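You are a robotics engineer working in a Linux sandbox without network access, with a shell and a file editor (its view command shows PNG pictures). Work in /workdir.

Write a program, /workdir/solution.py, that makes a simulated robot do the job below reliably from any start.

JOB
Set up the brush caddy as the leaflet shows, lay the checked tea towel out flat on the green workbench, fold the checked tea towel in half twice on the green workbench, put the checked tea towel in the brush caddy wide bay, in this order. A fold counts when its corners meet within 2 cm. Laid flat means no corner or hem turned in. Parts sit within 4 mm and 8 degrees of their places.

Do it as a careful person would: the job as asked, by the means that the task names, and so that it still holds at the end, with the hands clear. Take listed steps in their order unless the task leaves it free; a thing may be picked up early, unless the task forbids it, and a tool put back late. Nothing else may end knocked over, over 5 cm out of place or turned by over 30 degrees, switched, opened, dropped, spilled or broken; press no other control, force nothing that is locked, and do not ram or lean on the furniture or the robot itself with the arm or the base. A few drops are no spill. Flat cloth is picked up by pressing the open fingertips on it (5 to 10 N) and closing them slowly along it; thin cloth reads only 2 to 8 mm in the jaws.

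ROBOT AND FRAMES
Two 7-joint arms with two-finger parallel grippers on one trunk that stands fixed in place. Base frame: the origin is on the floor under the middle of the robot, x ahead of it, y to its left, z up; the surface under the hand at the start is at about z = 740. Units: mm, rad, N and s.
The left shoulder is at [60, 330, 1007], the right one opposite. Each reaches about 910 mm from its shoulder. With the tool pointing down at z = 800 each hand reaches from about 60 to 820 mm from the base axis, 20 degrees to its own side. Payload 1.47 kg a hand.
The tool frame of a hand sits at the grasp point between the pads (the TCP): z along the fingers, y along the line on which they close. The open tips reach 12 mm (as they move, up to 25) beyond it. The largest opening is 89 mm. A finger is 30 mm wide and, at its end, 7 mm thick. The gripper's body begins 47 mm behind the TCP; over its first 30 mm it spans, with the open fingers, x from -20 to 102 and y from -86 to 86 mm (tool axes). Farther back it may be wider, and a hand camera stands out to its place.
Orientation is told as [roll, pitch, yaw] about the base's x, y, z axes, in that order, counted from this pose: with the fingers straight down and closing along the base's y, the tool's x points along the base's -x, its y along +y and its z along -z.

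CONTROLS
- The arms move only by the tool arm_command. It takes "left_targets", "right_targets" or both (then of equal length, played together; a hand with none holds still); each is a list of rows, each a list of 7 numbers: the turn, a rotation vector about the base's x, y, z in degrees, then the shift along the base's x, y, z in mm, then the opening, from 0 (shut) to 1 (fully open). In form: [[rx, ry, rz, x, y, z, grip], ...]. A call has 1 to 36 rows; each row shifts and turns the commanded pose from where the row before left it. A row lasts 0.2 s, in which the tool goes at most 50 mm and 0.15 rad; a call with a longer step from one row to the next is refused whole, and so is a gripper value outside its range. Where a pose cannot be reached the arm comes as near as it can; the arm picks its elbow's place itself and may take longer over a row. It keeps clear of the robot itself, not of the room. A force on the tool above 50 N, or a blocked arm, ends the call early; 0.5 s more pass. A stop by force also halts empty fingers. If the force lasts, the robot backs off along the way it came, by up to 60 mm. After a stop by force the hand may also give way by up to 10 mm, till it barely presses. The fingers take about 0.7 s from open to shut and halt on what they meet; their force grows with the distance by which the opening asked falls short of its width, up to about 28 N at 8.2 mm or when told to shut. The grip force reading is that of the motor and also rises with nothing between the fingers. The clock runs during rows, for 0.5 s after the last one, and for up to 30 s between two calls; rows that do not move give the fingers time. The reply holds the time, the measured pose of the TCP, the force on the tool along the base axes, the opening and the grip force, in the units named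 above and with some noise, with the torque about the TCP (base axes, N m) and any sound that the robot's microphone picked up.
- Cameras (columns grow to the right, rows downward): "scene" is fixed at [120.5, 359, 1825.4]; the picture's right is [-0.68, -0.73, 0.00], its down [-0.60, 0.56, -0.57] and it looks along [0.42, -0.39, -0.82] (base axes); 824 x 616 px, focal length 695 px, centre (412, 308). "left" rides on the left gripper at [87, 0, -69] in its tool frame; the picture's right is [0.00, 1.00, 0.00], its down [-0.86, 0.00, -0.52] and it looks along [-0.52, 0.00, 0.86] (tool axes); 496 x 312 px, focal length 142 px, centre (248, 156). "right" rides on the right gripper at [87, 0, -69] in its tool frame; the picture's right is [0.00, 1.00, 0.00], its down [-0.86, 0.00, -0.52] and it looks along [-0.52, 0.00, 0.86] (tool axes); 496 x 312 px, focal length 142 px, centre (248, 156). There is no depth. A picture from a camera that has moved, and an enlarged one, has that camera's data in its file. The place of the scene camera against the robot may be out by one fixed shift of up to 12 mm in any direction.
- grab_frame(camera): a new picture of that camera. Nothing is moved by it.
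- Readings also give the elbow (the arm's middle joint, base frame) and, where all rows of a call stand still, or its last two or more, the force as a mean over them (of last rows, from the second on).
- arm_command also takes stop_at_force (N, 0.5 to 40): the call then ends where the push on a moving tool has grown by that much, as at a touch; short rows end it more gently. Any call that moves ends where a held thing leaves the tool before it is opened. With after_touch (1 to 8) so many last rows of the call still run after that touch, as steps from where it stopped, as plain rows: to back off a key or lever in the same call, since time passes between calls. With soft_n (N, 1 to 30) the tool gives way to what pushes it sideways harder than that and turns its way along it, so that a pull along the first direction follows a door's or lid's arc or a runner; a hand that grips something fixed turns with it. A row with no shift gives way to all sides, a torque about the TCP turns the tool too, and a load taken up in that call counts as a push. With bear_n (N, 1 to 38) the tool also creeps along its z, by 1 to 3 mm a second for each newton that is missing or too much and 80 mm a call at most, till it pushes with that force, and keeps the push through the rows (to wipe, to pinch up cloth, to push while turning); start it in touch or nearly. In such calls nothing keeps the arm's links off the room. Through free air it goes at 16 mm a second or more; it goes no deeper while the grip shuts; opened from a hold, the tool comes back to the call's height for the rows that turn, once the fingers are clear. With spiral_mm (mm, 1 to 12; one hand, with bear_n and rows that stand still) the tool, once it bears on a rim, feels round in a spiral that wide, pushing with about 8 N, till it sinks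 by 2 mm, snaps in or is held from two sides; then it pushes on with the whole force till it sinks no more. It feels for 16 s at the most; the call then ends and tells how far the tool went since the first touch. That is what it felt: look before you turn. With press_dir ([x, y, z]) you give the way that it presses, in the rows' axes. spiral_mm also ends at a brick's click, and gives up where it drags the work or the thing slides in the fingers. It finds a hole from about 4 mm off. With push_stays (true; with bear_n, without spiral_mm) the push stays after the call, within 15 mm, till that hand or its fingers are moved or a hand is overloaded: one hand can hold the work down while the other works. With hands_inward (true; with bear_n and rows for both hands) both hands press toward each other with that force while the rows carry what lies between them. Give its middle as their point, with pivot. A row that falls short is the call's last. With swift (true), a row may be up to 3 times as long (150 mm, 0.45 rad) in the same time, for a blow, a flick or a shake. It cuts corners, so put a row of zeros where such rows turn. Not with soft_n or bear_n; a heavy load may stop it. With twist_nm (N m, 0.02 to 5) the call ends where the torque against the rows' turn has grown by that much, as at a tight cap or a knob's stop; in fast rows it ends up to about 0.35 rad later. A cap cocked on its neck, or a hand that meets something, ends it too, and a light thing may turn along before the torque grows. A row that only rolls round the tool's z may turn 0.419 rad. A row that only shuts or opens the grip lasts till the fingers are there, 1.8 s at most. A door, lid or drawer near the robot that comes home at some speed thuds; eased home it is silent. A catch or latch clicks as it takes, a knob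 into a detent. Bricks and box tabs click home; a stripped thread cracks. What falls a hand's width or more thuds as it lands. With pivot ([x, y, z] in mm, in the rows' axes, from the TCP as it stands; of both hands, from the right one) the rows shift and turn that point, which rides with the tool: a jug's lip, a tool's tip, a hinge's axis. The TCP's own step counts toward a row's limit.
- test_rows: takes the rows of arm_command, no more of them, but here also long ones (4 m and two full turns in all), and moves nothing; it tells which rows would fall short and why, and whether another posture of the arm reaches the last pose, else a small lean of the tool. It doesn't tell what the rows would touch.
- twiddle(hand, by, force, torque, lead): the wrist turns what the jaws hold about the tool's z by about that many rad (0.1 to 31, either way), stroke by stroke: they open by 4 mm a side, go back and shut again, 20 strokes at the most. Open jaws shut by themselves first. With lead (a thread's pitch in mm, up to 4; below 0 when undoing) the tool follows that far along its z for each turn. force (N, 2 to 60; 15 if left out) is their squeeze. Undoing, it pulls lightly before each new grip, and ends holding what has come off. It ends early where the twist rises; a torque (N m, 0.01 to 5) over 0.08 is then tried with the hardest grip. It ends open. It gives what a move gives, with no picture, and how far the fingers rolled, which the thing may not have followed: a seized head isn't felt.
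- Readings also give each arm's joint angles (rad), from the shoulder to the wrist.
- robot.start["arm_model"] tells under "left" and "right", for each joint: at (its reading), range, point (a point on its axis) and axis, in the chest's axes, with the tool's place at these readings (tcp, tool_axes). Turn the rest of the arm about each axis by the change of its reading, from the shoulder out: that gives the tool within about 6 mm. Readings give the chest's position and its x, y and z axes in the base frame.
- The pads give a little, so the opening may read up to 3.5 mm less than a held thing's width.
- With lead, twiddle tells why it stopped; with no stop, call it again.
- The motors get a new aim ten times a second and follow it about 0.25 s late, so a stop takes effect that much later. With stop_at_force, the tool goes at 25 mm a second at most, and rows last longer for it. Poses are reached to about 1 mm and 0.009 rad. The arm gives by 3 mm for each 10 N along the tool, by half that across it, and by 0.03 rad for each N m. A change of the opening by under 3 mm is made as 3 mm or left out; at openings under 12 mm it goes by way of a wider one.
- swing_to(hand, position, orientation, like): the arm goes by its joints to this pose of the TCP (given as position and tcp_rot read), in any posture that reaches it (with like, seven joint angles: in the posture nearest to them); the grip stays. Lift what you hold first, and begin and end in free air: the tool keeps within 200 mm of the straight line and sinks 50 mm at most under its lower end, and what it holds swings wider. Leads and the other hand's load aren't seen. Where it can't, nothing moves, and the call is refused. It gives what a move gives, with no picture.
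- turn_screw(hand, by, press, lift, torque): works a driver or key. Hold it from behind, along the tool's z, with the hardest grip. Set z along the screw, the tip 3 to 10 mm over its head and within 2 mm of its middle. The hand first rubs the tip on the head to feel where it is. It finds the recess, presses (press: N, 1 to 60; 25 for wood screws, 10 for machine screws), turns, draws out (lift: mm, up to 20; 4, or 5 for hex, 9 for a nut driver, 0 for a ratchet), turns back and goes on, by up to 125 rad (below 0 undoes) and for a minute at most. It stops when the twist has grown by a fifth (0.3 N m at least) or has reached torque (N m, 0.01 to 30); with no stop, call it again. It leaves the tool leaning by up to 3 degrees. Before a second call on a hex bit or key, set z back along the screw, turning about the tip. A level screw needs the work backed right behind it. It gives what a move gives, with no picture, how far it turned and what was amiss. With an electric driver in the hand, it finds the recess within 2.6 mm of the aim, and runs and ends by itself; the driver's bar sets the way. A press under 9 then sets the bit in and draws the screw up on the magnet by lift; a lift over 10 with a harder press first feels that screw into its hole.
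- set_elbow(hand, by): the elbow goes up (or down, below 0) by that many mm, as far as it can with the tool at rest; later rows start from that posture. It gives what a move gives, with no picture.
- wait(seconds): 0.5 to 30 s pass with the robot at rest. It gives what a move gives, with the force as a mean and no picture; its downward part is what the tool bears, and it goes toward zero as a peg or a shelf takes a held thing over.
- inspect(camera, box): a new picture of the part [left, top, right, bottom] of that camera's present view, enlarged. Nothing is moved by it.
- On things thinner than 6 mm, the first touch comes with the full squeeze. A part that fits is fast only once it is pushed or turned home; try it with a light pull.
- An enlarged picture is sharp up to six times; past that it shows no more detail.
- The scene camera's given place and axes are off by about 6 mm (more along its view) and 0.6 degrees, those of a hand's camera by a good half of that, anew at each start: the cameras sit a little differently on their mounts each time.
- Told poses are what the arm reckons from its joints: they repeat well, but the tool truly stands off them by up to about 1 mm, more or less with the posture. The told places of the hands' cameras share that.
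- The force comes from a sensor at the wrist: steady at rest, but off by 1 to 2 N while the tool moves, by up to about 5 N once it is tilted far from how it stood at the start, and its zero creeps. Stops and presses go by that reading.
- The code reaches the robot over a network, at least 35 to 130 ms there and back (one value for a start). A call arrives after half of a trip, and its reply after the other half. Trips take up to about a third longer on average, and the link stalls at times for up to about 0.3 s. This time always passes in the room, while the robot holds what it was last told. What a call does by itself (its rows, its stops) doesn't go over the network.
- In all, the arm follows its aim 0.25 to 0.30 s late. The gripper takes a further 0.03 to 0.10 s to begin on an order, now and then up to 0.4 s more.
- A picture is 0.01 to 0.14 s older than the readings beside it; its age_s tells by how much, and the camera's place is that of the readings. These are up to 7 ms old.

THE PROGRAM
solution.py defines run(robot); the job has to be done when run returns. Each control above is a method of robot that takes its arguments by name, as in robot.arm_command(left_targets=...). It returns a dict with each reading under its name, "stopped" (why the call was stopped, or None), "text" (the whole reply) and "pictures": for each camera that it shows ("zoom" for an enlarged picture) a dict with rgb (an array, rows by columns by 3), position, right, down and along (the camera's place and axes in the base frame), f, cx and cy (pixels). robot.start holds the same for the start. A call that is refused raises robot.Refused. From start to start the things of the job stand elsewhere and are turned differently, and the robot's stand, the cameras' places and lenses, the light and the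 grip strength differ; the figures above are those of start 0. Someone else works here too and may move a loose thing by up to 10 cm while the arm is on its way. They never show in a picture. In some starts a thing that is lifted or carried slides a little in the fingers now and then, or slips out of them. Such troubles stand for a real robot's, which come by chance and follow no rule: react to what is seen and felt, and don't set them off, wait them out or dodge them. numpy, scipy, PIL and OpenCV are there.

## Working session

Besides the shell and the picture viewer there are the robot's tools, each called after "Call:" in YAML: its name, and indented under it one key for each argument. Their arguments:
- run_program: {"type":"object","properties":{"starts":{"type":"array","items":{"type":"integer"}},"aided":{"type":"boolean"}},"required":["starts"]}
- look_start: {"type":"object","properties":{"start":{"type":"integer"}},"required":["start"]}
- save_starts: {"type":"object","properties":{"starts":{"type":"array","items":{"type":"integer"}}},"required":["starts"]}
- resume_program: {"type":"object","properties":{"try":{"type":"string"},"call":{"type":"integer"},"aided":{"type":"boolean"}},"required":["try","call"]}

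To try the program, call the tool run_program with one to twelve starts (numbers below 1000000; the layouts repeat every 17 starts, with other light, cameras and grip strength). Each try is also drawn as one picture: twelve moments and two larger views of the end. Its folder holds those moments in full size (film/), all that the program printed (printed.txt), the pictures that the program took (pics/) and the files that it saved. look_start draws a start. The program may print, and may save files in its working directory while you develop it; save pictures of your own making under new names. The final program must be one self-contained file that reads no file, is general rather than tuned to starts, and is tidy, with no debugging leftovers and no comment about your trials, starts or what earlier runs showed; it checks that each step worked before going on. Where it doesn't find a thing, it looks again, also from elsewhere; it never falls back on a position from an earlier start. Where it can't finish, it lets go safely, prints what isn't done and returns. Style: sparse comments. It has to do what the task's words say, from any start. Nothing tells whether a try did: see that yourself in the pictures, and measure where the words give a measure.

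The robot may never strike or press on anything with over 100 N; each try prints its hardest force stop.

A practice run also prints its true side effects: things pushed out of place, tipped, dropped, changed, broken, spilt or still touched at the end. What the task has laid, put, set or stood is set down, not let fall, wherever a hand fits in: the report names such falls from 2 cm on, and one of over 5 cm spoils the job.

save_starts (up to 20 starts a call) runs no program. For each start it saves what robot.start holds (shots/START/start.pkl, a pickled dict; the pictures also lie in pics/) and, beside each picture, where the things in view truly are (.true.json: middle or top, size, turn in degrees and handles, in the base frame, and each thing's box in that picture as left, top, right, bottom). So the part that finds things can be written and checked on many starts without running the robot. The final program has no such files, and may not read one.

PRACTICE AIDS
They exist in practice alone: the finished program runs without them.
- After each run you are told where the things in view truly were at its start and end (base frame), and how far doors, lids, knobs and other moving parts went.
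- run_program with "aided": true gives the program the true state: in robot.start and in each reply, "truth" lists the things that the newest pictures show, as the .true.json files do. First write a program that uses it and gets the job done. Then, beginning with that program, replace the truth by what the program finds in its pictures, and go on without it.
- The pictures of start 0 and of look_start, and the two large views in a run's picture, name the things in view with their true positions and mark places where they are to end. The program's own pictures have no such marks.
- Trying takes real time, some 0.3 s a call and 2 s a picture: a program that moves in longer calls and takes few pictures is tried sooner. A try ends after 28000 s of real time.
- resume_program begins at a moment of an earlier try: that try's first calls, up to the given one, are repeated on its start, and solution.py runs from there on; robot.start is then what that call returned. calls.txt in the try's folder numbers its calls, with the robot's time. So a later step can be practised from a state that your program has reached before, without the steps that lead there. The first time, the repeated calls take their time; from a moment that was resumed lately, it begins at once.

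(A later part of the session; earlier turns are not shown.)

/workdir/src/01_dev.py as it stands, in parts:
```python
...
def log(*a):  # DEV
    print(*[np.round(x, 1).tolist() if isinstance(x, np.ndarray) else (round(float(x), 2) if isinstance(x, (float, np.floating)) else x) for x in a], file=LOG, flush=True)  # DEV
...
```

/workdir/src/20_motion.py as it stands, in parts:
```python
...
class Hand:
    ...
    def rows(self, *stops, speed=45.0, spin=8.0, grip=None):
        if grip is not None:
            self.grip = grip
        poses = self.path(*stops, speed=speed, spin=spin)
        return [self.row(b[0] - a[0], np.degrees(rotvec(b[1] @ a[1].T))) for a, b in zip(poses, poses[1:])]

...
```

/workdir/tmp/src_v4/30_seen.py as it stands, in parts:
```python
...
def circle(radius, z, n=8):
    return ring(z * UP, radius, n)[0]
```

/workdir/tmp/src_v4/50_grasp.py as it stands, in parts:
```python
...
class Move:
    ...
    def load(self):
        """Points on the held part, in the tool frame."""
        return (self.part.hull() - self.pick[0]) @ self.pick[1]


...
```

```bash
cd /workdir && for s in 0 2 4 7 8 13 14; do echo "== $s"; grep -E "^(MARK|TOWEL|SPAN|TROUBLE)" runs/077_start$s/log.txt | awk '/MARK/{m=$2; next} {print m, $0}' | cut -c1-150 | head -16; done; cat tmp/heaps.py tmp/pt.py
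```

```text
== 0
 TOWEL [[506, -242, 741], [490, -346, 741], [536, -459, 741], [562, -293, 748]] 0.2 801.0 [105.0, 122.0, 168.0, 76.0]
kite TOWEL [[446, -608, 742], [380, -497, 741], [346, -251, 741], [296, -485, 741]] 0.45 768.0 [129.0, 248.0, 239.0, 194.0]
tri TOWEL [[270, -664, 742], [471, -479, 747], [306, -237, 746], [382, -481, 742]] 0.55 763.0 [273.0, 293.0, 256.0, 215.0]
open SPAN 245.92
open TOWEL [[321, -562, 743], [595, -535, 743], [572, -241, 741], [310, -301, 741]] 0.85 763.0 [275.0, 295.0, 269.0, 261.0]
far TOWEL [[325, -552, 743], [617, -555, 745], [604, -242, 741], [328, -295, 741]] 0.91 757.0 [292.0, 313.0, 281.0, 257.0]
near TOWEL [[290, -551, 742], [588, -563, 744], [586, -251, 741], [307, -287, 741]] 0.91 758.0 [298.0, 312.0, 281.0, 265.0]
far TOWEL [[311, -558, 742], [608, -563, 745], [604, -249, 748], [327, -295, 741]] 0.91 760.0 [297.0, 314.0, 281.0, 263.0]
turn TOWEL [[308, -252, 742], [301, -549, 744], [614, -541, 745], [566, -262, 741]] 0.91 762.0 [297.0, 313.0, 283.0, 258.0]
far TOWEL [[326, -233, 742], [311, -529, 745], [624, -543, 742], [584, -252, 741]] 0.93 756.0 [296.0, 313.0, 294.0, 259.0]
turn TOWEL [[558, -240, 742], [300, -291, 744], [312, -581, 743], [587, -492, 741]] 0.8 760.0 [263.0, 290.0, 289.0, 254.0]
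comb TOWEL [[515, -237, 742], [305, -269, 745], [312, -582, 741], [550, -493, 741]] 0.76 768.0 [212.0, 313.0, 254.0, 258.0]
far TROUBLE the towel is out of reach
far TOWEL [[515, -237, 742], [305, -269, 745], [312, -582, 741], [550, -493, 741]] 0.76 768.0 [212.0, 313.0, 254.0, 258.0]
far TROUBLE the towel is out of reach
far TOWEL [[515, -237, 742], [305, -269, 745], [312, -582, 741], [550, -493, 741]] 0.76 768.0 [212.0, 313.0, 254.0, 258.0]
== 2
 TOWEL [[375, -360, 741], [356, -478, 741], [386, -593, 741], [409, -405, 761]] 0.2 797.0 [120.0, 119.0, 190.0, 60.0]
kite TOWEL [[365, -637, 743], [422, -483, 741], [316, -242, 742], [404, -440, 741]] 0.49 770.0 [164.0, 263.0, 217.0, 201.0]
tri TOWEL [[239, -671, 763], [446, -487, 741], [284, -242, 759], [429, -442, 758]] 0.47 765.0 [278.0, 294.0, 247.0, 298.0]
open SPAN 272.95
open TROUBLE the hands did not get to their places
open TOWEL [[417, -532, 741], [434, -242, 742], [443, -248, 747], [460, -497, 758]] 0.32 775.0 [290.0, 12.0, 250.0, 58.0]
kite TOWEL [[324, -479, 745], [395, -518, 741], [360, -546, 755], [289, -311, 768]] 0.43 774.0 [81.0, 47.0, 246.0, 173.0]
kite TOWEL [[340, -459, 767], [348, -297, 741], [330, -265, 755], [396, -439, 742]] 0.25 798.0 [164.0, 39.0, 187.0, 65.0]
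kite TOWEL [[285, -347, 747], [412, -421, 741], [375, -412, 747], [341, -229, 742]] 0.27 779.0 [147.0, 39.0, 186.0, 131.0]
kite TOWEL [[313, -436, 741], [329, -258, 748], [304, -237, 752], [392, -405, 771]] 0.21 797.0 [179.0, 33.0, 191.0, 90.0]
kite TOWEL [[333, -240, 741], [409, -450, 741], [484, -564, 741], [353, -447, 747]] 0.35 789.0 [223.0, 136.0, 176.0, 208.0]
kite TOWEL [[289, -541, 742], [419, -399, 749], [327, -282, 745], [407, -376, 773]] 0.33 790.0 [193.0, 149.0, 127.0, 205.0]
kite TOWEL [[345, -233, 741], [410, -475, 752], [443, -614, 763], [333, -489, 744]] 0.39 777.0 [251.0, 143.0, 168.0, 256.0]
tri TROUBLE the hands did not get to their places
tri TOWEL [[331, -469, 741], [454, -357, 741], [448, -395, 777], [451, -375, 761]] 0.19 802.0 [166.0, 53.0, 26.0, 154.0]
kite TOWEL [[331, -494, 741], [353, -274, 752], [429, -419, 741], [338, -260, 778]] 0.27 782.0 [221.0, 164.0, 187.0, 237.0]
== 4
 TOWEL [[520, -322, 741], [489, -436, 741], [532, -534, 741], [507, -369, 771]] 0.16 814.0 [118.0, 107.0, 170.0, 57.0]
kite TOWEL [[416, -611, 741], [393, -519, 741], [400, -268, 742], [415, -362, 741]] 0.34 780.0 [95.0, 251.0, 95.0, 249.0]
kite TOWEL [[335, -248, 741], [396, -423, 741], [519, -607, 741], [348, -538, 743]] 0.5 778.0 [185.0, 221.0, 184.0, 290.0]
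tri TOWEL [[307, -238, 755], [445, -444, 758], [287, -671, 743], [412, -490, 743]] 0.47 768.0 [248.0, 277.0, 220.0, 273.0]
open SPAN 238.75
open TOWEL [[590, -242, 748], [600, -484, 753], [333, -575, 741], [316, -303, 754]] 0.88 761.0 [242.0, 282.0, 273.0, 281.0]
far TOWEL [[601, -234, 743], [620, -495, 754], [345, -580, 741], [327, -312, 754]] 0.94 754.0 [262.0, 288.0, 269.0, 285.0]
comb TOWEL [[486, -241, 743], [484, -504, 760], [330, -581, 741], [308, -309, 754]] 0.61 779.0 [264.0, 173.0, 273.0, 191.0]
kite TOWEL [[442, -631, 749], [308, -518, 754], [343, -248, 749], [381, -488, 741]] 0.46 772.0 [175.0, 272.0, 243.0, 156.0]
tri TOWEL [[294, -653, 745], [428, -469, 741], [306, -244, 767], [468, -447, 757]] 0.41 781.0 [228.0, 257.0, 260.0, 270.0]
open SPAN 242.97
open TOWEL [[311, -558, 745], [331, -283, 756], [589, -246, 753], [591, -502, 753]] 0.87 766.0 [276.0, 261.0, 256.0, 286.0]
far TOWEL [[328, -563, 746], [343, -289, 756], [615, -246, 747], [632, -532, 757]] 0.96 758.0 [275.0, 276.0, 287.0, 306.0]
comb TOWEL [[303, -561, 747], [315, -285, 757], [539, -255, 744], [532, -526, 756]] 0.72 772.0 [276.0, 226.0, 271.0, 232.0]
far TOWEL [[314, -552, 747], [327, -279, 758], [605, -234, 746], [614, -522, 757]] 0.96 758.0 [274.0, 282.0, 288.0, 302.0]
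comb TOWEL [[305, -555, 747], [316, -276, 759], [542, -249, 742], [522, -526, 756]] 0.71 768.0 [279.0, 228.0, 278.0, 219.0]
== 7
 TOWEL [[459, -227, 741], [408, -360, 741], [435, -459, 741], [379, -376, 748]] 0.18 809.0 [142.0, 103.0, 100.0, 169.0]
kite TOWEL [[366, -586, 760], [492, -570, 741], [350, -359, 741], [430, -310, 741]] 0.42 772.0 [128.0, 254.0, 94.0, 284.0]
kite TOWEL [[419, -378, 753], [377, -284, 743], [381, -470, 757], [452, -483, 752]] 0.34 773.0 [103.0, 187.0, 72.0, 110.0]
kite TOWEL [[421, -462, 741], [331, -541, 764], [229, -335, 741], [399, -289, 741]] 0.47 782.0 [122.0, 231.0, 176.0, 174.0]
kite TOWEL [[363, -488, 741], [355, -299, 741], [369, -509, 741], [483, -616, 741]] 0.45 774.0 [189.0, 210.0, 156.0, 175.0]
tri TOWEL [[466, -426, 741], [315, -280, 752], [473, -471, 750], [298, -641, 759]] 0.44 778.0 [210.0, 248.0, 244.0, 273.0]
open SPAN 274.65
open TOWEL [[349, -239, 741], [577, -288, 741], [584, -557, 753], [296, -518, 743]] 0.89 769.0 [233.0, 269.0, 291.0, 284.0]
far TOWEL [[379, -246, 741], [612, -298, 741], [613, -574, 749], [332, -523, 742]] 0.91 753.0 [239.0, 276.0, 286.0, 281.0]
turn TOWEL [[301, -524, 741], [320, -305, 741], [580, -254, 749], [585, -542, 742]] 0.88 764.0 [220.0, 265.0, 288.0, 285.0]
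comb TOWEL [[313, -545, 741], [334, -285, 741], [519, -249, 745], [508, -540, 743]] 0.64 775.0 [261.0, 189.0, 291.0, 195.0]
kite TOWEL [[358, -245, 741], [387, -485, 741], [534, -623, 759], [344, -470, 741]] 0.4 771.0 [242.0, 202.0, 245.0, 225.0]
tri TOWEL [[306, -242, 752], [442, -473, 755], [243, -672, 749], [457, -492, 752]] 0.47 765.0 [268.0, 281.0, 280.0, 292.0]
open SPAN 263.06
open TOWEL [[589, -250, 743], [553, -526, 741], [310, -567, 751], [290, -275, 741]] 0.87 758.0 [278.0, 247.0, 293.0, 300.0]
== 8
 TOWEL [[432, -319, 741], [421, -436, 741], [453, -550, 741], [480, -382, 742]] 0.2 792.0 [118.0, 118.0, 170.0, 79.0]
kite TOWEL [[447, -652, 747], [381, -493, 741], [350, -250, 741], [464, -500, 768]] 0.38 783.0 [172.0, 245.0, 276.0, 154.0]
tri TOWEL [[303, -647, 745], [469, -467, 741], [305, -241, 753], [338, -509, 770]] 0.43 776.0 [245.0, 279.0, 271.0, 145.0]
open SPAN 253.48
open TOWEL [[345, -587, 741], [587, -529, 741], [587, -245, 741], [347, -385, 743]] 0.8 763.0 [249.0, 284.0, 278.0, 202.0]
far TOWEL [[361, -583, 741], [625, -518, 741], [608, -227, 741], [368, -382, 743]] 0.9 762.0 [272.0, 291.0, 286.0, 201.0]
turn TOWEL [[320, -238, 741], [314, -512, 741], [594, -570, 741], [512, -297, 743]] 0.89 762.0 [274.0, 286.0, 285.0, 201.0]
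comb TOWEL [[316, -236, 741], [282, -522, 741], [473, -579, 741], [448, -304, 743]] 0.67 780.0 [288.0, 199.0, 276.0, 148.0]
far TOWEL [[383, -210, 741], [301, -485, 741], [581, -591, 745], [555, -301, 743]] 0.86 760.0 [287.0, 299.0, 291.0, 195.0]
comb TOWEL [[392, -205, 741], [282, -451, 741], [562, -507, 744], [431, -254, 742]] 0.64 769.0 [269.0, 286.0, 285.0, 63.0]
kite TOWEL [[452, -560, 747], [363, -478, 753], [372, -221, 770], [393, -470, 755]] 0.35 773.0 [121.0, 258.0, 250.0, 108.0]
kite TOWEL [[367, -261, 755], [461, -491, 742], [494, -648, 748], [336, -554, 742]] 0.43 770.0 [249.0, 161.0, 184.0, 295.0]
tri TOWEL [[305, -241, 761], [381, -483, 746], [260, -671, 755], [448, -484, 741]] 0.38 765.0 [254.0, 224.0, 266.0, 283.0]
open SPAN 240.13
open TOWEL [[585, -243, 748], [382, -372, 752], [322, -550, 741], [592, -528, 762]] 0.65 763.0 [241.0, 188.0, 272.0, 285.0]
far TOWEL [[587, -243, 748], [388, -378, 749], [314, -550, 741], [604, -546, 741]] 0.7 760.0 [240.0, 187.0, 290.0, 304.0]
== 13
 TOWEL [[559, -327, 741], [524, -436, 741], [550, -545, 741], [552, -392, 774]] 0.18 804.0 [114.0, 112.0, 157.0, 73.0]
kite TOWEL [[455, -655, 741], [479, -464, 741], [382, -252, 748], [439, -440, 742]] 0.42 771.0 [193.0, 233.0, 197.0, 216.0]
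tri TOWEL [[309, -675, 765], [513, -495, 741], [345, -248, 766], [502, -445, 741]] 0.49 766.0 [273.0, 300.0, 253.0, 301.0]
open SPAN 254.65
open TOWEL [[387, -606, 743], [623, -544, 744], [616, -256, 764], [651, -510, 743]] 0.46 765.0 [244.0, 289.0, 257.0, 281.0]
kite TOWEL [[413, -473, 753], [400, -288, 764], [452, -459, 755], [416, -253, 747]] 0.21 791.0 [186.0, 179.0, 209.0, 220.0]
kite TOWEL [[393, -246, 748], [414, -501, 769], [363, -268, 757], [420, -530, 744]] 0.26 777.0 [257.0, 239.0, 268.0, 285.0]
kite TOWEL [[460, -530, 754], [418, -271, 762], [495, -507, 761], [387, -251, 741]] 0.27 773.0 [263.0, 248.0, 279.0, 289.0]
kite TOWEL [[400, -246, 752], [392, -501, 767], [358, -276, 759], [443, -544, 748]] 0.29 773.0 [256.0, 228.0, 281.0, 301.0]
kite TOWEL [[469, -522, 741], [430, -627, 744], [454, -485, 763], [383, -253, 749]] 0.43 767.0 [112.0, 145.0, 243.0, 283.0]
tri TOWEL [[517, -480, 750], [338, -636, 763], [525, -435, 761], [346, -242, 750]] 0.48 772.0 [238.0, 275.0, 263.0, 293.0]
open SPAN 240.93
open TOWEL [[388, -424, 747], [338, -521, 741], [630, -519, 756], [625, -249, 752]] 0.71 763.0 [109.0, 292.0, 270.0, 295.0]
far TOWEL [[403, -429, 746], [337, -519, 741], [649, -531, 752], [631, -237, 750]] 0.76 762.0 [112.0, 312.0, 295.0, 298.0]
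comb TOWEL [[385, -455, 750], [346, -504, 741], [539, -584, 752], [582, -300, 750]] 0.54 777.0 [63.0, 209.0, 287.0, 251.0]
kite TOWEL [[450, -438, 741], [321, -488, 755], [407, -283, 759], [446, -466, 774]] 0.36 779.0 [139.0, 222.0, 188.0, 43.0]
== 14
 TOWEL [[564, -395, 741], [547, -505, 741], [591, -603, 741], [582, -440, 764]] 0.19 805.0 [111.0, 107.0, 165.0, 54.0]
kite TOWEL [[487, -436, 741], [405, -388, 741], [375, -244, 744], [521, -398, 744]] 0.24 797.0 [95.0, 147.0, 212.0, 51.0]
kite TOWEL [[427, -353, 765], [432, -443, 753], [451, -453, 741], [438, -317, 746]] 0.24 794.0 [91.0, 25.0, 137.0, 42.0]
kite TOWEL [[367, -418, 741], [397, -278, 757], [429, -285, 784], [425, -518, 741]] 0.29 784.0 [144.0, 42.0, 237.0, 116.0]
kite TOWEL [[450, -495, 742], [431, -587, 742], [505, -487, 741], [406, -241, 741]] 0.37 799.0 [94.0, 124.0, 265.0, 258.0]
kite TOWEL [[437, -528, 742], [396, -290, 743], [391, -521, 744], [463, -644, 741]] 0.45 769.0 [242.0, 231.0, 143.0, 119.0]
tri TOWEL [[512, -413, 741], [346, -251, 752], [493, -452, 749], [326, -625, 760]] 0.42 773.0 [232.0, 249.0, 241.0, 283.0]
open SPAN 232.14
open TOWEL [[634, -518, 743], [638, -254, 745], [480, -431, 748], [331, -444, 751]] 0.61 767.0 [264.0, 237.0, 150.0, 312.0]
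kite TOWEL [[374, -197, 753], [388, -450, 755], [532, -567, 746], [377, -466, 748]] 0.41 778.0 [253.0, 186.0, 185.0, 269.0]
tri TOWEL [[345, -245, 769], [482, -434, 743], [341, -655, 748], [518, -477, 747]] 0.37 777.0 [235.0, 262.0, 251.0, 290.0]
open SPAN 243.87
open TOWEL [[618, -240, 743], [356, -250, 741], [360, -562, 741], [616, -535, 742]] 0.85 767.0 [262.0, 312.0, 257.0, 295.0]
far TOWEL [[661, -252, 748], [372, -251, 741], [367, -558, 741], [635, -552, 745]] 0.92 758.0 [289.0, 307.0, 268.0, 301.0]
near TOWEL [[623, -245, 748], [328, -241, 741], [325, -557, 741], [619, -550, 744]] 0.98 750.0 [295.0, 316.0, 294.0, 305.0]
fold1 SPAN 273.11
import sys,cv2,json,numpy as np
run=sys.argv[1]; k=int(sys.argv[2]); ims=[]; S=int(sys.argv[4]) if len(sys.argv)>4 else 150
for s in sys.argv[3].split():
    f=f'runs/{run}_start{s}/plan{k:02d}'; d=json.load(open(f+'.json')); im=cv2.imread(f+'.png'); o=np.array(d['origin']); t=d['truth']; C=np.array(t['own_corners'])
    c=np.int32(o-np.array(t['centre'])[:2]); im=np.pad(im,((300,300),(300,300),(0,0)))[c[0]+300-S:c[0]+300+S,c[1]+300-S:c[1]+300+S]; z=250/S; im=cv2.resize(im,None,fx=z,fy=z,interpolation=cv2.INTER_CUBIC)
    for i,p in enumerate(C):
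        u=tuple(np.int32(((o-p[:2])-c+S)*z)[::-1].tolist()); cv2.circle(im,u,5,(0,0,255),1); cv2.putText(im,'%d:%d'%(i,p[2]-740),(u[0]+6,u[1]-6),0,.55,(0,0,255),2)
    cv2.putText(im,s,(4,22),0,.8,(0,255,255),2); ims.append(im)
ims+=[ims[0]*0]*(-len(ims)%4); cv2.imwrite('tmp/m.png',np.vstack([np.hstack(ims[k:k+4]) for k in range(0,len(ims),4)]))
import sys,glob,cv2,numpy as np
"""pt.py dir indices : pictures (by index, skipping start pics) plus all tops"""
d='runs/'+sys.argv[1]
fs=[f for f in sorted(glob.glob(d+'/pics/*.png')) if '/000_' not in f]
idx=[int(t) for t in sys.argv[2].split(',') if t]
W,Hh=400,300; ims=[]
def fit(im):
    s=min(W/im.shape[1],Hh/im.shape[0]); im=cv2.resize(im,None,fx=s,fy=s,interpolation=cv2.INTER_AREA); return np.pad(im,((0,Hh-im.shape[0]),(0,W-im.shape[1]),(0,0)))
for i in idx:
    if i<len(fs): im=fit(cv2.imread(fs[i])); cv2.putText(im,str(i),(2,18),0,.7,(0,255,255),2); ims.append(im)
for f in sorted(glob.glob(d+'/top*.png')): ims.append(fit(cv2.imread(f)[:, :600]))
cols=min(4,len(ims)); ims+=[ims[0]*0]*(-len(ims)%cols)
cv2.imwrite('tmp/m.png',np.vstack([np.hstack(ims[k:k+cols]) for k in range(0,len(ims),cols)])); print(len(fs))
```

```bash
cd /workdir && cat seq.py; cat exp/h0.py; grep -E "^SPY" runs/077_start8/log.txt | head -8; grep -E "^SPY" runs/077_start0/log.txt | head -8; ls runs/077_start8/pics | tail -5
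```

```text
import sys,glob,cv2,numpy as np
"""seq.py run 'start:from-to ...' size"""
rows=[]; S=int(sys.argv[3]) if len(sys.argv)>3 else 330
for spec in sys.argv[2].split():
    s,r=spec.split(':'); a,b=map(int,r.split('-')); ims=[]
    for k in range(a,b+1):
        im=cv2.imread(f'runs/{sys.argv[1]}_start{s}/top{k:02d}.png')
        if im is None: continue
        im=im[-450:,:450]; c=np.zeros((450,450,3),np.uint8); c[-im.shape[0]:,:im.shape[1]]=im; ims.append(cv2.resize(c,(S,S),interpolation=cv2.INTER_AREA))
    if not ims: continue
    cv2.putText(ims[0],s+':'+str(a),(2,16),0,.6,(255,255,255),2); rows.append(ims)
N=max(map(len,rows))
cv2.imwrite('tmp/m.png',np.vstack([np.hstack(r+[r[0]*0]*(N-len(r))) for r in rows]))
def corners(T,label=''):
    T.rig.picture("scene",[400,100,824,416]); t=TRUTH['checked tea towel']; C=np.array(t['own_corners'])
    print(label,C.astype(int).tolist(),t['lies_open'],np.linalg.norm(C-np.roll(C,-1,0),axis=1).round().tolist()); return C
def scene_zoom(T,p,half=70):
    v=View(T.rig.robot.start['pictures']['scene']) if 'pictures' in T.rig.robot.start and 'scene' in T.rig.robot.start['pictures'] else T.rig.picture('scene')
    u=v.project(np.array(p,float)); return T.rig.picture('scene',[u[0]-half,u[1]-half*.75,u[0]+half,u[1]+half*.75])
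def whip(T,hands,by,times,hold=1):
    T.rig.play({h:[h.row(np.array(by)/2/hold)]*hold+([h.row(-np.array(by)/hold)]*hold+[h.row(np.array(by)/hold)]*hold)*times+[h.row(-np.array(by)/2/hold)]*hold+[h.row()]*5 for h in hands},swift=True)
def peek(T,xy,h=200):
    hand=T.right; T.rise(hand,125); hand.grip=FULL_OPENING; hand.travel(*hand.leaning(*eye_at(at(xy+[0,0],BENCH+h),tool(180,-13)),at(xy,BENCH+h)))
    zoom(hand,at(xy,BENCH)+grid([-40,40],[-50,50],0),5)
def sweep(T,tip,inward,start=60,by=80,force=4):
    hand=T.right; xy=tip+start*inward
    yaws=sorted((heading(inward)+s for s in (-90,90)),key=lambda yaw:abs(wrap(yaw-hand.bearing(xy)+180)))
    R=T.stance(hand,[xy,xy-by/2*inward],yaws,by); T.hover(hand,xy,R,0); T.touch(hand,xy,R,25)
    outward=-at(unit(R[:2,1]),0)*np.sign(R[:2,1]@inward); rows=[hand.row()]; n=int(by/8)
    for hand.grip in np.linspace(0,by,n+1)[1:]: rows.append(hand.row(by/n/2*outward))
    hand.play(rows+[hand.row()]*2,bear_n=force,press_dir=DOWN); hand.move(hand.p+60*UP)
def pat(T,xy,yaw,secs,force=8):
    hand=T.right; R=T.stance(hand,[xy],[yaw,yaw+180],0); T.hover(hand,xy,R,0); T.touch(hand,xy,R,30)
    hand.play([hand.row()]*3,bear_n=force,press_dir=DOWN,push_stays=True); T.rig.wait(secs); corners(T,'  pressed'); hand.move(hand.p+60*UP)
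def sweep2(T,hinge,inward,start,end,secs,force=6):
    hand=T.right; xy=hinge+start*inward; by=start-end
    yaws=sorted((heading(inward)+s for s in (-90,90)),key=lambda yaw:abs(wrap(yaw-hand.bearing(xy)+180)))
    R=T.stance(hand,[xy,xy-by/2*inward],yaws,by); T.hover(hand,xy,R,0); T.touch(hand,xy,R,25)
    outward=-at(unit(R[:2,1]),0)*np.sign(R[:2,1]@inward); n=int(by/8); grips=np.linspace(0,by,n+1)[1:]
    for part in np.array_split(grips,3):
        rows=[]
        for hand.grip in part: rows.append(hand.row(by/n/2*outward))
        hand.play(rows+[hand.row()],bear_n=force,press_dir=DOWN,push_stays=True); corners(T,'  at %d z%.1f open %.0f'%(hand.grip,hand.p[2],hand.opening))
    T.rig.wait(secs); corners(T,'  held'); zoom(hand,at(hinge,BENCH)+grid([-40,40],[-50,50],0),5); hand.move(hand.p+60*UP)
def watch(T,p):
    hand=T.left
    zoom(hand,np.array(p,float)+grid([-45,45],[-45,45],[-25,25]),5)
def side(T,p,r=130): zoom(T.left,np.array(p,float)+grid([-r,r],[-r,r],[-r*.7,r*.7]),5)
def ridge(T): zoom(T.right,T.right.p+grid([0,110],[-80,80],[-30,10]),5)
def lay2(T,ROLL=25):
    hand=T.right; end,R=T.home+[130,-195],tool(180)
    hand.move(at(hand.p,BENCH+215),(at(end-[0,250],BENCH+215),R),speed=25); corners(T,'air'); print(hand.opening)
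    hand.move(*[at(end-[0,back],BENCH+TIP+height) for back,height in ((250,165),(230,125),(120,85),(30,36),(0,12))],(at(end,BENCH+8)-TIP*tool(180,0,ROLL)[:,2],tool(180,0,ROLL)),speed=20)
    corners(T,'laid'); hand.set_grip(24,3); hand.move(hand.p-25*hand.R[:,2],hand.p+100*UP,speed=25)
    C=corners(T,'done'); print(np.linalg.norm(C[:,None]-C,axis=-1).round())
def scoop2(T,hand,edge,inward,depth,yaw,force=10):
    opening=depth+6; xy=edge+inward*(opening/2-6); R=turn(at(perp(inward),0),-3)@tool(yaw)
    T.hover(hand,xy,R,opening); T.touch(hand,xy,R,20); rows=[hand.row()]*2
    for hand.grip in np.linspace(opening,14,9)[1:]: rows.append(hand.row(at(inward,0)*(opening-14)/16))
    hand.play(rows+hand.grip_rows(0)+[hand.row()]*2,bear_n=force,press_dir=DOWN); print('scoop',hand.opening,hand.p)
def glide(T,hinge,out,h=6,start=48,end=8):
    hand=T.right; a,b=hinge-start*out,hinge+end*out
    yaws=sorted((heading(out)+s for s in (-90,90)),key=lambda yaw:abs(wrap(yaw-hand.bearing(a)+180)))
    R=T.stance(hand,[a,b],yaws,0); T.hover(hand,a,R,0); T.touch(hand,a,R,25); z=hand.p[2]
    hand.move(at(a,z+2),at(a+15*out,z+2),at(hinge-12*out,z+h),at(b,z+h),speed=8)
SPY kite 65 [[425, -650, 774], [372, -597, 900], [403, -571, 1155], [475, -645, 927]] 0.1 [147, 390, 161, 258, 117, 250] 24.0 1.9
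SPY triangle 70 [[405, -644, 1014], [406, -461, 825], [406, -241, 1012], [409, -509, 988]] 0.21 [263, 403, 138, 289, 170, 269] 2.9 2.9
SPY hung 75 [[398, -536, 827], [409, -530, 1052], [403, -245, 1062], [362, -355, 859]] 0.16 [225, 374, 187, 285, 265, 234] 2.9 2.9
SPY drawn 76 [[221, -538, 567], [235, -531, 784], [236, -243, 798], [198, -358, 603]] 0.16 [218, 375, 185, 288, 253, 230] 2.9 2.4
SPY drawn 77 [[345, -588, 741], [589, -527, 741], [582, -243, 749], [347, -385, 743]] 0.77 [252, 419, 203, 284, 281, 275] 2.9 2.4
SPY kite 102 [[451, -538, 781], [402, -592, 914], [422, -620, 1157], [410, -584, 915]] 0.11 [152, 386, 147, 245, 11, 245] 0.0 2.4
SPY kite 107 [[416, -589, 1169], [444, -576, 923], [446, -635, 771], [416, -685, 897]] 0.1 [248, 402, 288, 163, 116, 139] 0.0 2.9
SPY triangle 112 [[403, -241, 1022], [409, -493, 933], [404, -605, 1026], [401, -490, 859]] 0.12 [267, 364, 298, 146, 74, 203] 2.4 4.0
SPY kite 65 [[479, -587, 778], [394, -602, 893], [411, -569, 1156], [398, -668, 913]] 0.11 [144, 384, 177, 266, 69, 263] 24.0 1.9
SPY triangle 70 [[413, -583, 992], [383, -473, 849], [403, -245, 1006], [371, -483, 893]] 0.14 [183, 338, 147, 278, 47, 265] 2.9 1.9
SPY hung 75 [[402, -531, 817], [413, -535, 1063], [405, -248, 1055], [380, -260, 859]] 0.14 [246, 370, 275, 287, 344, 198] 2.9 2.4
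SPY drawn 76 [[215, -534, 556], [242, -534, 790], [232, -244, 789], [202, -262, 596]] 0.16 [236, 372, 275, 290, 336, 196] 2.4 2.4
SPY drawn 77 [[321, -562, 743], [590, -535, 745], [581, -246, 741], [310, -301, 741]] 0.79 [270, 409, 261, 289, 365, 277] 2.4 2.4
650_zoom.png
651_zoom.json
651_zoom.png
661_zoom.json
661_zoom.png
```

```bash
cd /workdir && cat > tmp/spies.py <<'E'
import sys,glob,cv2,numpy as np,re
"""spies.py run 'starts' first count [W] [cols]: spy pictures"""
run=sys.argv[1]; a,n=int(sys.argv[3]),int(sys.argv[4]); W=int(sys.argv[5]) if len(sys.argv)>5 else 400; rows=[]
for s in sys.argv[2].split():
    d=f'runs/{run}_start{s}'; fs=[f for f in sorted(glob.glob(d+'/pics/*.png'),key=lambda f:int(f.split('/')[-1].split('_')[0])) if '/000_' not in f]; ims=[]
    for l in [l.split() for l in open(d+'/log.txt') if l.startswith('SPY')][a:a+n]:
        im=cv2.imread(fs[int(l[2])-1]); im=cv2.resize(im,(W,W*3//4),interpolation=cv2.INTER_AREA); cv2.putText(im,s+' '+l[1],(2,18),0,.6,(0,255,255),2); ims.append(im)
    rows.append(ims+[np.zeros((W*3//4,W,3),np.uint8)]*(n-len(ims)))
if len(sys.argv)>6:
    c=int(sys.argv[6]); f=sum(rows,[]); f+=[f[0]*0]*(-len(f)%c); rows=[f[i:i+c] for i in range(0,len(f),c)]
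cv2.imwrite('tmp/m.png',np.vstack([np.hstack(r) for r in rows]))
E
python3 tmp/spies.py 077 "8 0 4" 0 5 400
```

```text
(no output)
```

View /workdir/tmp/m.png

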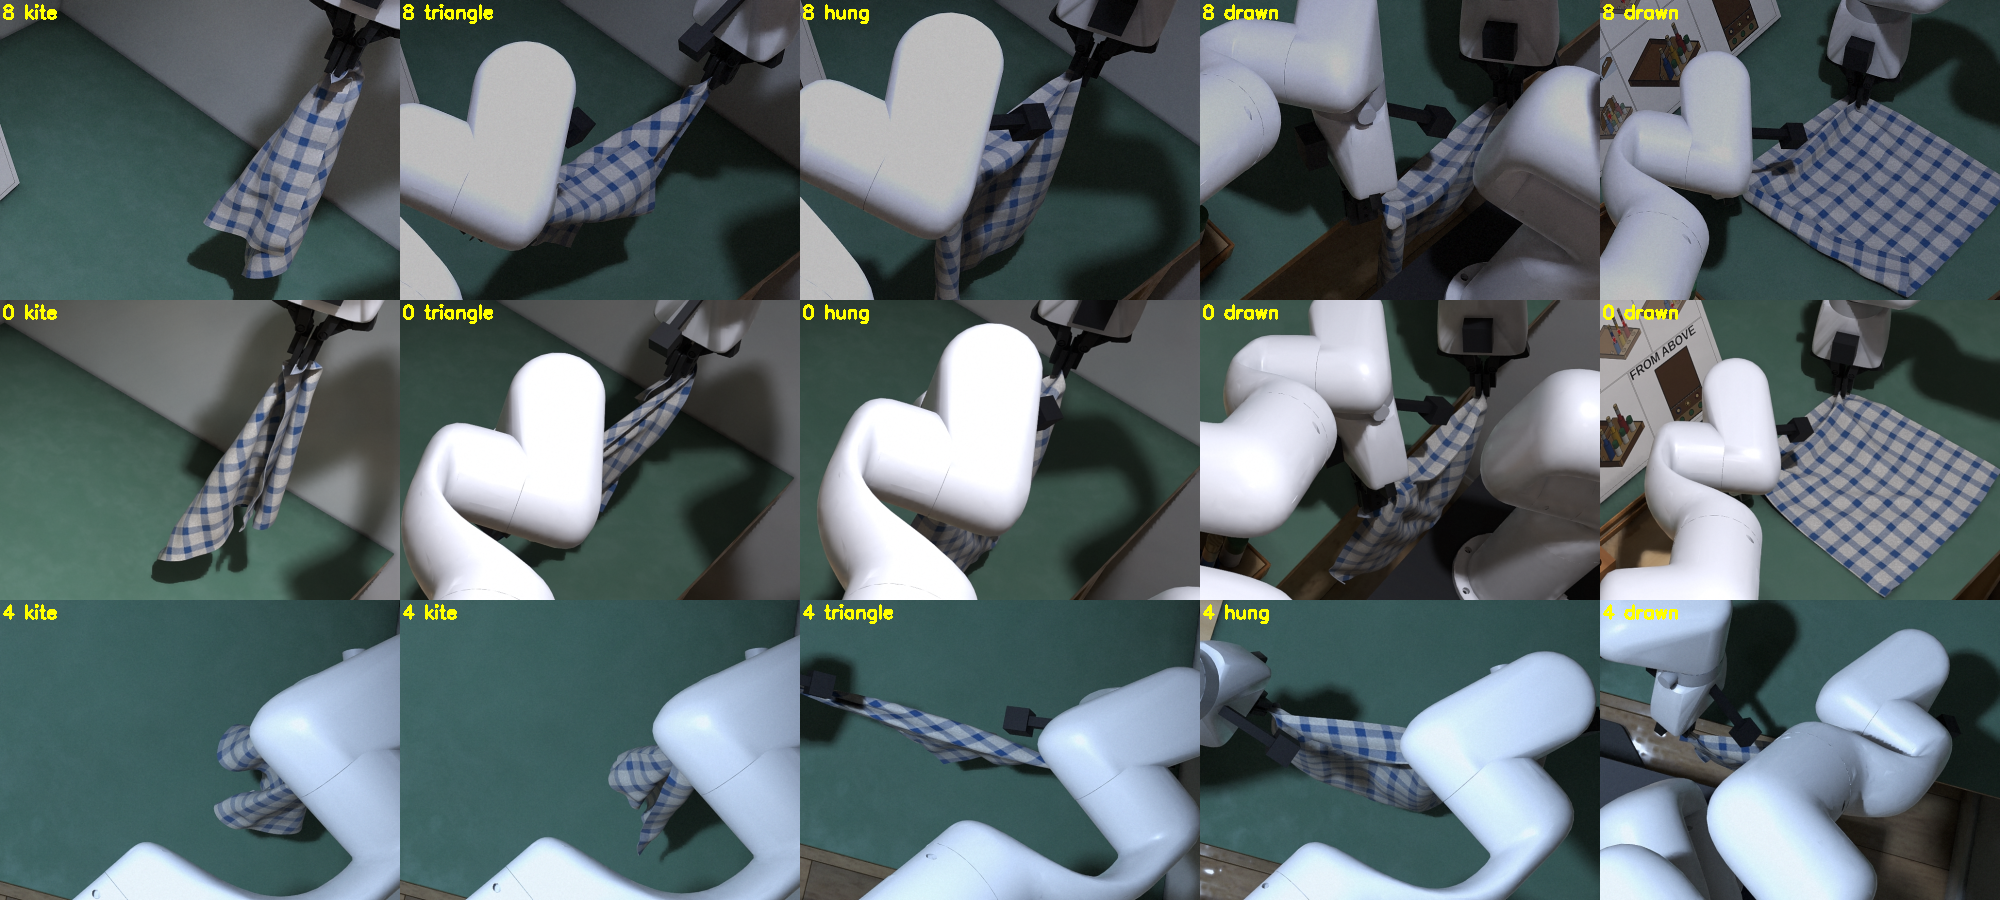

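```bash
cd /workdir && grep -n -E "^(MARK|TOWEL)" runs/077_start14/log.txt | awk '/TOWEL/{n++; print n, $0}' | cut -c1-140 | sed -n 9,16p; python3 - <<'E'
import cv2,numpy as np,json
ims=[]
for f in ('077_start14/plan13','077_start0/plan05','077_start8/plan05','077_start4/plan10','077_start7/plan08','077_start14/plan12'):
    im=cv2.imread(f'runs/{f}.png'); d=json.load(open(f'runs/{f}.json')); C=np.array(d['truth']['own_corners']); o=np.array(d['origin'])
    c=np.int32(o-(C[:,:2].max(0)+C[:,:2].min(0))/2); im=np.pad(im,((300,300),(300,300),(0,0)))[c[0]+100:c[0]+500,c[1]+100:c[1]+500]; im=cv2.resize(im,None,fx=1.6,fy=1.6,interpolation=cv2.INTER_CUBIC)
    for i,p in enumerate(C):
        u=tuple(np.int32(((o-p[:2])-c+200)*1.6)[::-1].tolist()); cv2.circle(im,u,5,(0,0,255),1); cv2.putText(im,'%d:%d'%(i,p[2]-740),(u[0]+6,u[1]-6),0,.55,(0,0,255),2)
    ims.append(im)
cv2.imwrite('tmp/m.png',np.vstack([np.hstack(ims[:3]),np.hstack(ims[3:])]))
E
grep -E "SAVED" -B1 runs/077_start*/log.txt | grep -o "start[0-9]*\|rt[0-9]*\|clock.*" | tr '\n' ' '; grep -n "def panorama" -A14 src/40_vantage.py; grep -n "def zoom" -A14 src/40_vantage.py
```

```text
9 549:TOWEL [[374, -197, 753], [388, -450, 755], [532, -567, 746], [377, -466, 748]] 0.41 778.0 [253.0, 186.0, 185.0, 269.0]
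10 589:TOWEL [[345, -245, 769], [482, -434, 743], [341, -655, 748], [518, -477, 747]] 0.37 777.0 [235.0, 262.0, 251.0, 290.0]
11 646:TOWEL [[618, -240, 743], [356, -250, 741], [360, -562, 741], [616, -535, 742]] 0.85 767.0 [262.0, 312.0, 257.0, 295.0]
12 669:TOWEL [[661, -252, 748], [372, -251, 741], [367, -558, 741], [635, -552, 745]] 0.92 758.0 [289.0, 307.0, 268.0, 301.0]
13 692:TOWEL [[623, -245, 748], [328, -241, 741], [325, -557, 741], [619, -550, 744]] 0.98 750.0 [295.0, 316.0, 294.0, 305.0]
14 743:TOWEL [[349, -235, 741], [346, -255, 742], [345, -557, 742], [345, -551, 741]] 0.51 755.0 [20.0, 302.0, 6.0, 316.0]
15 766:TOWEL [[320, -480, 741], [340, -481, 742], [640, -468, 743], [635, -470, 741]] 0.5 755.0 [20.0, 300.0, 6.0, 315.0]
16 829:TOWEL [[333, -468, 747], [364, -480, 741], [343, -470, 743], [341, -467, 745]] 0.27 764.0 [34.0, 23.0, 4.0, 8.0]
start0 start0 clock 430.1 start1 start1 clock 443.7 start10 start10 clock 497.2 start13 start13 clock 430.2 start14 start14 clock 411.1 start15 start15 clock 584.8 start2 start2 clock 433.4 start3 start3 clock 405.1 start4 start4 clock 382.9 start6 start6 clock 455.1 start7 start7 clock 406.8 start8 start8 clock 441.3 20:def panorama(hand):
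21-    """Four pictures that cover what the fingers leave free."""
22-    return [hand.picture([u, v, u + 149, v + 94]) for u in (100, 247) for v in (0, 90)]
23-
24-
25-def eye_at(eye, R):
26-    return np.asarray(eye, float) - R @ CAMERA, R
27-
28-
29-def look_down(hand, target, distance, yaw, slant=0):
30-    """Takes the camera over the target, slanted as little from the given slant as its reach needs."""
31-    axis = at(-perp(direction(hand.bearing(target))), 0)
32-    for angle in sorted(range(-30, 55, 6), key=lambda a: abs(a - slant)):
33-        lean = turn(axis, angle)
34-        p, R = eye_at(target + lean @ UP * distance, lean @ tool(yaw, -10))
7:def zoom(hand, points, margin=25.0):
8-    """An enlarged picture that holds the points."""
9-    whole = hand.rig.robot.start["pictures"][hand.side]
10-    size = np.array(whole["rgb"].shape[1::-1])
11-    local = ((np.array(points) - hand.p) @ hand.R - CAMERA) @ CAMERA_AXES.T
12-    depth = np.maximum(local[:, 2:], 30)
13-    pixels, room = size / 2 + whole["f"] * local[:, :2] / depth, margin * whole["f"] / depth
14-    low, high = (pixels - room).min(0), (pixels + room).max(0)
15-    box = size * np.clip(((high - low) / size).max(), 0.2, 1)
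16-    corner = np.clip((low + high - box) / 2, 0, size - box)
17-    return hand.picture([*corner, *(corner + box)])
18-
19-
20-def panorama(hand):
21-    """Four pictures that cover what the fingers leave free."""
```

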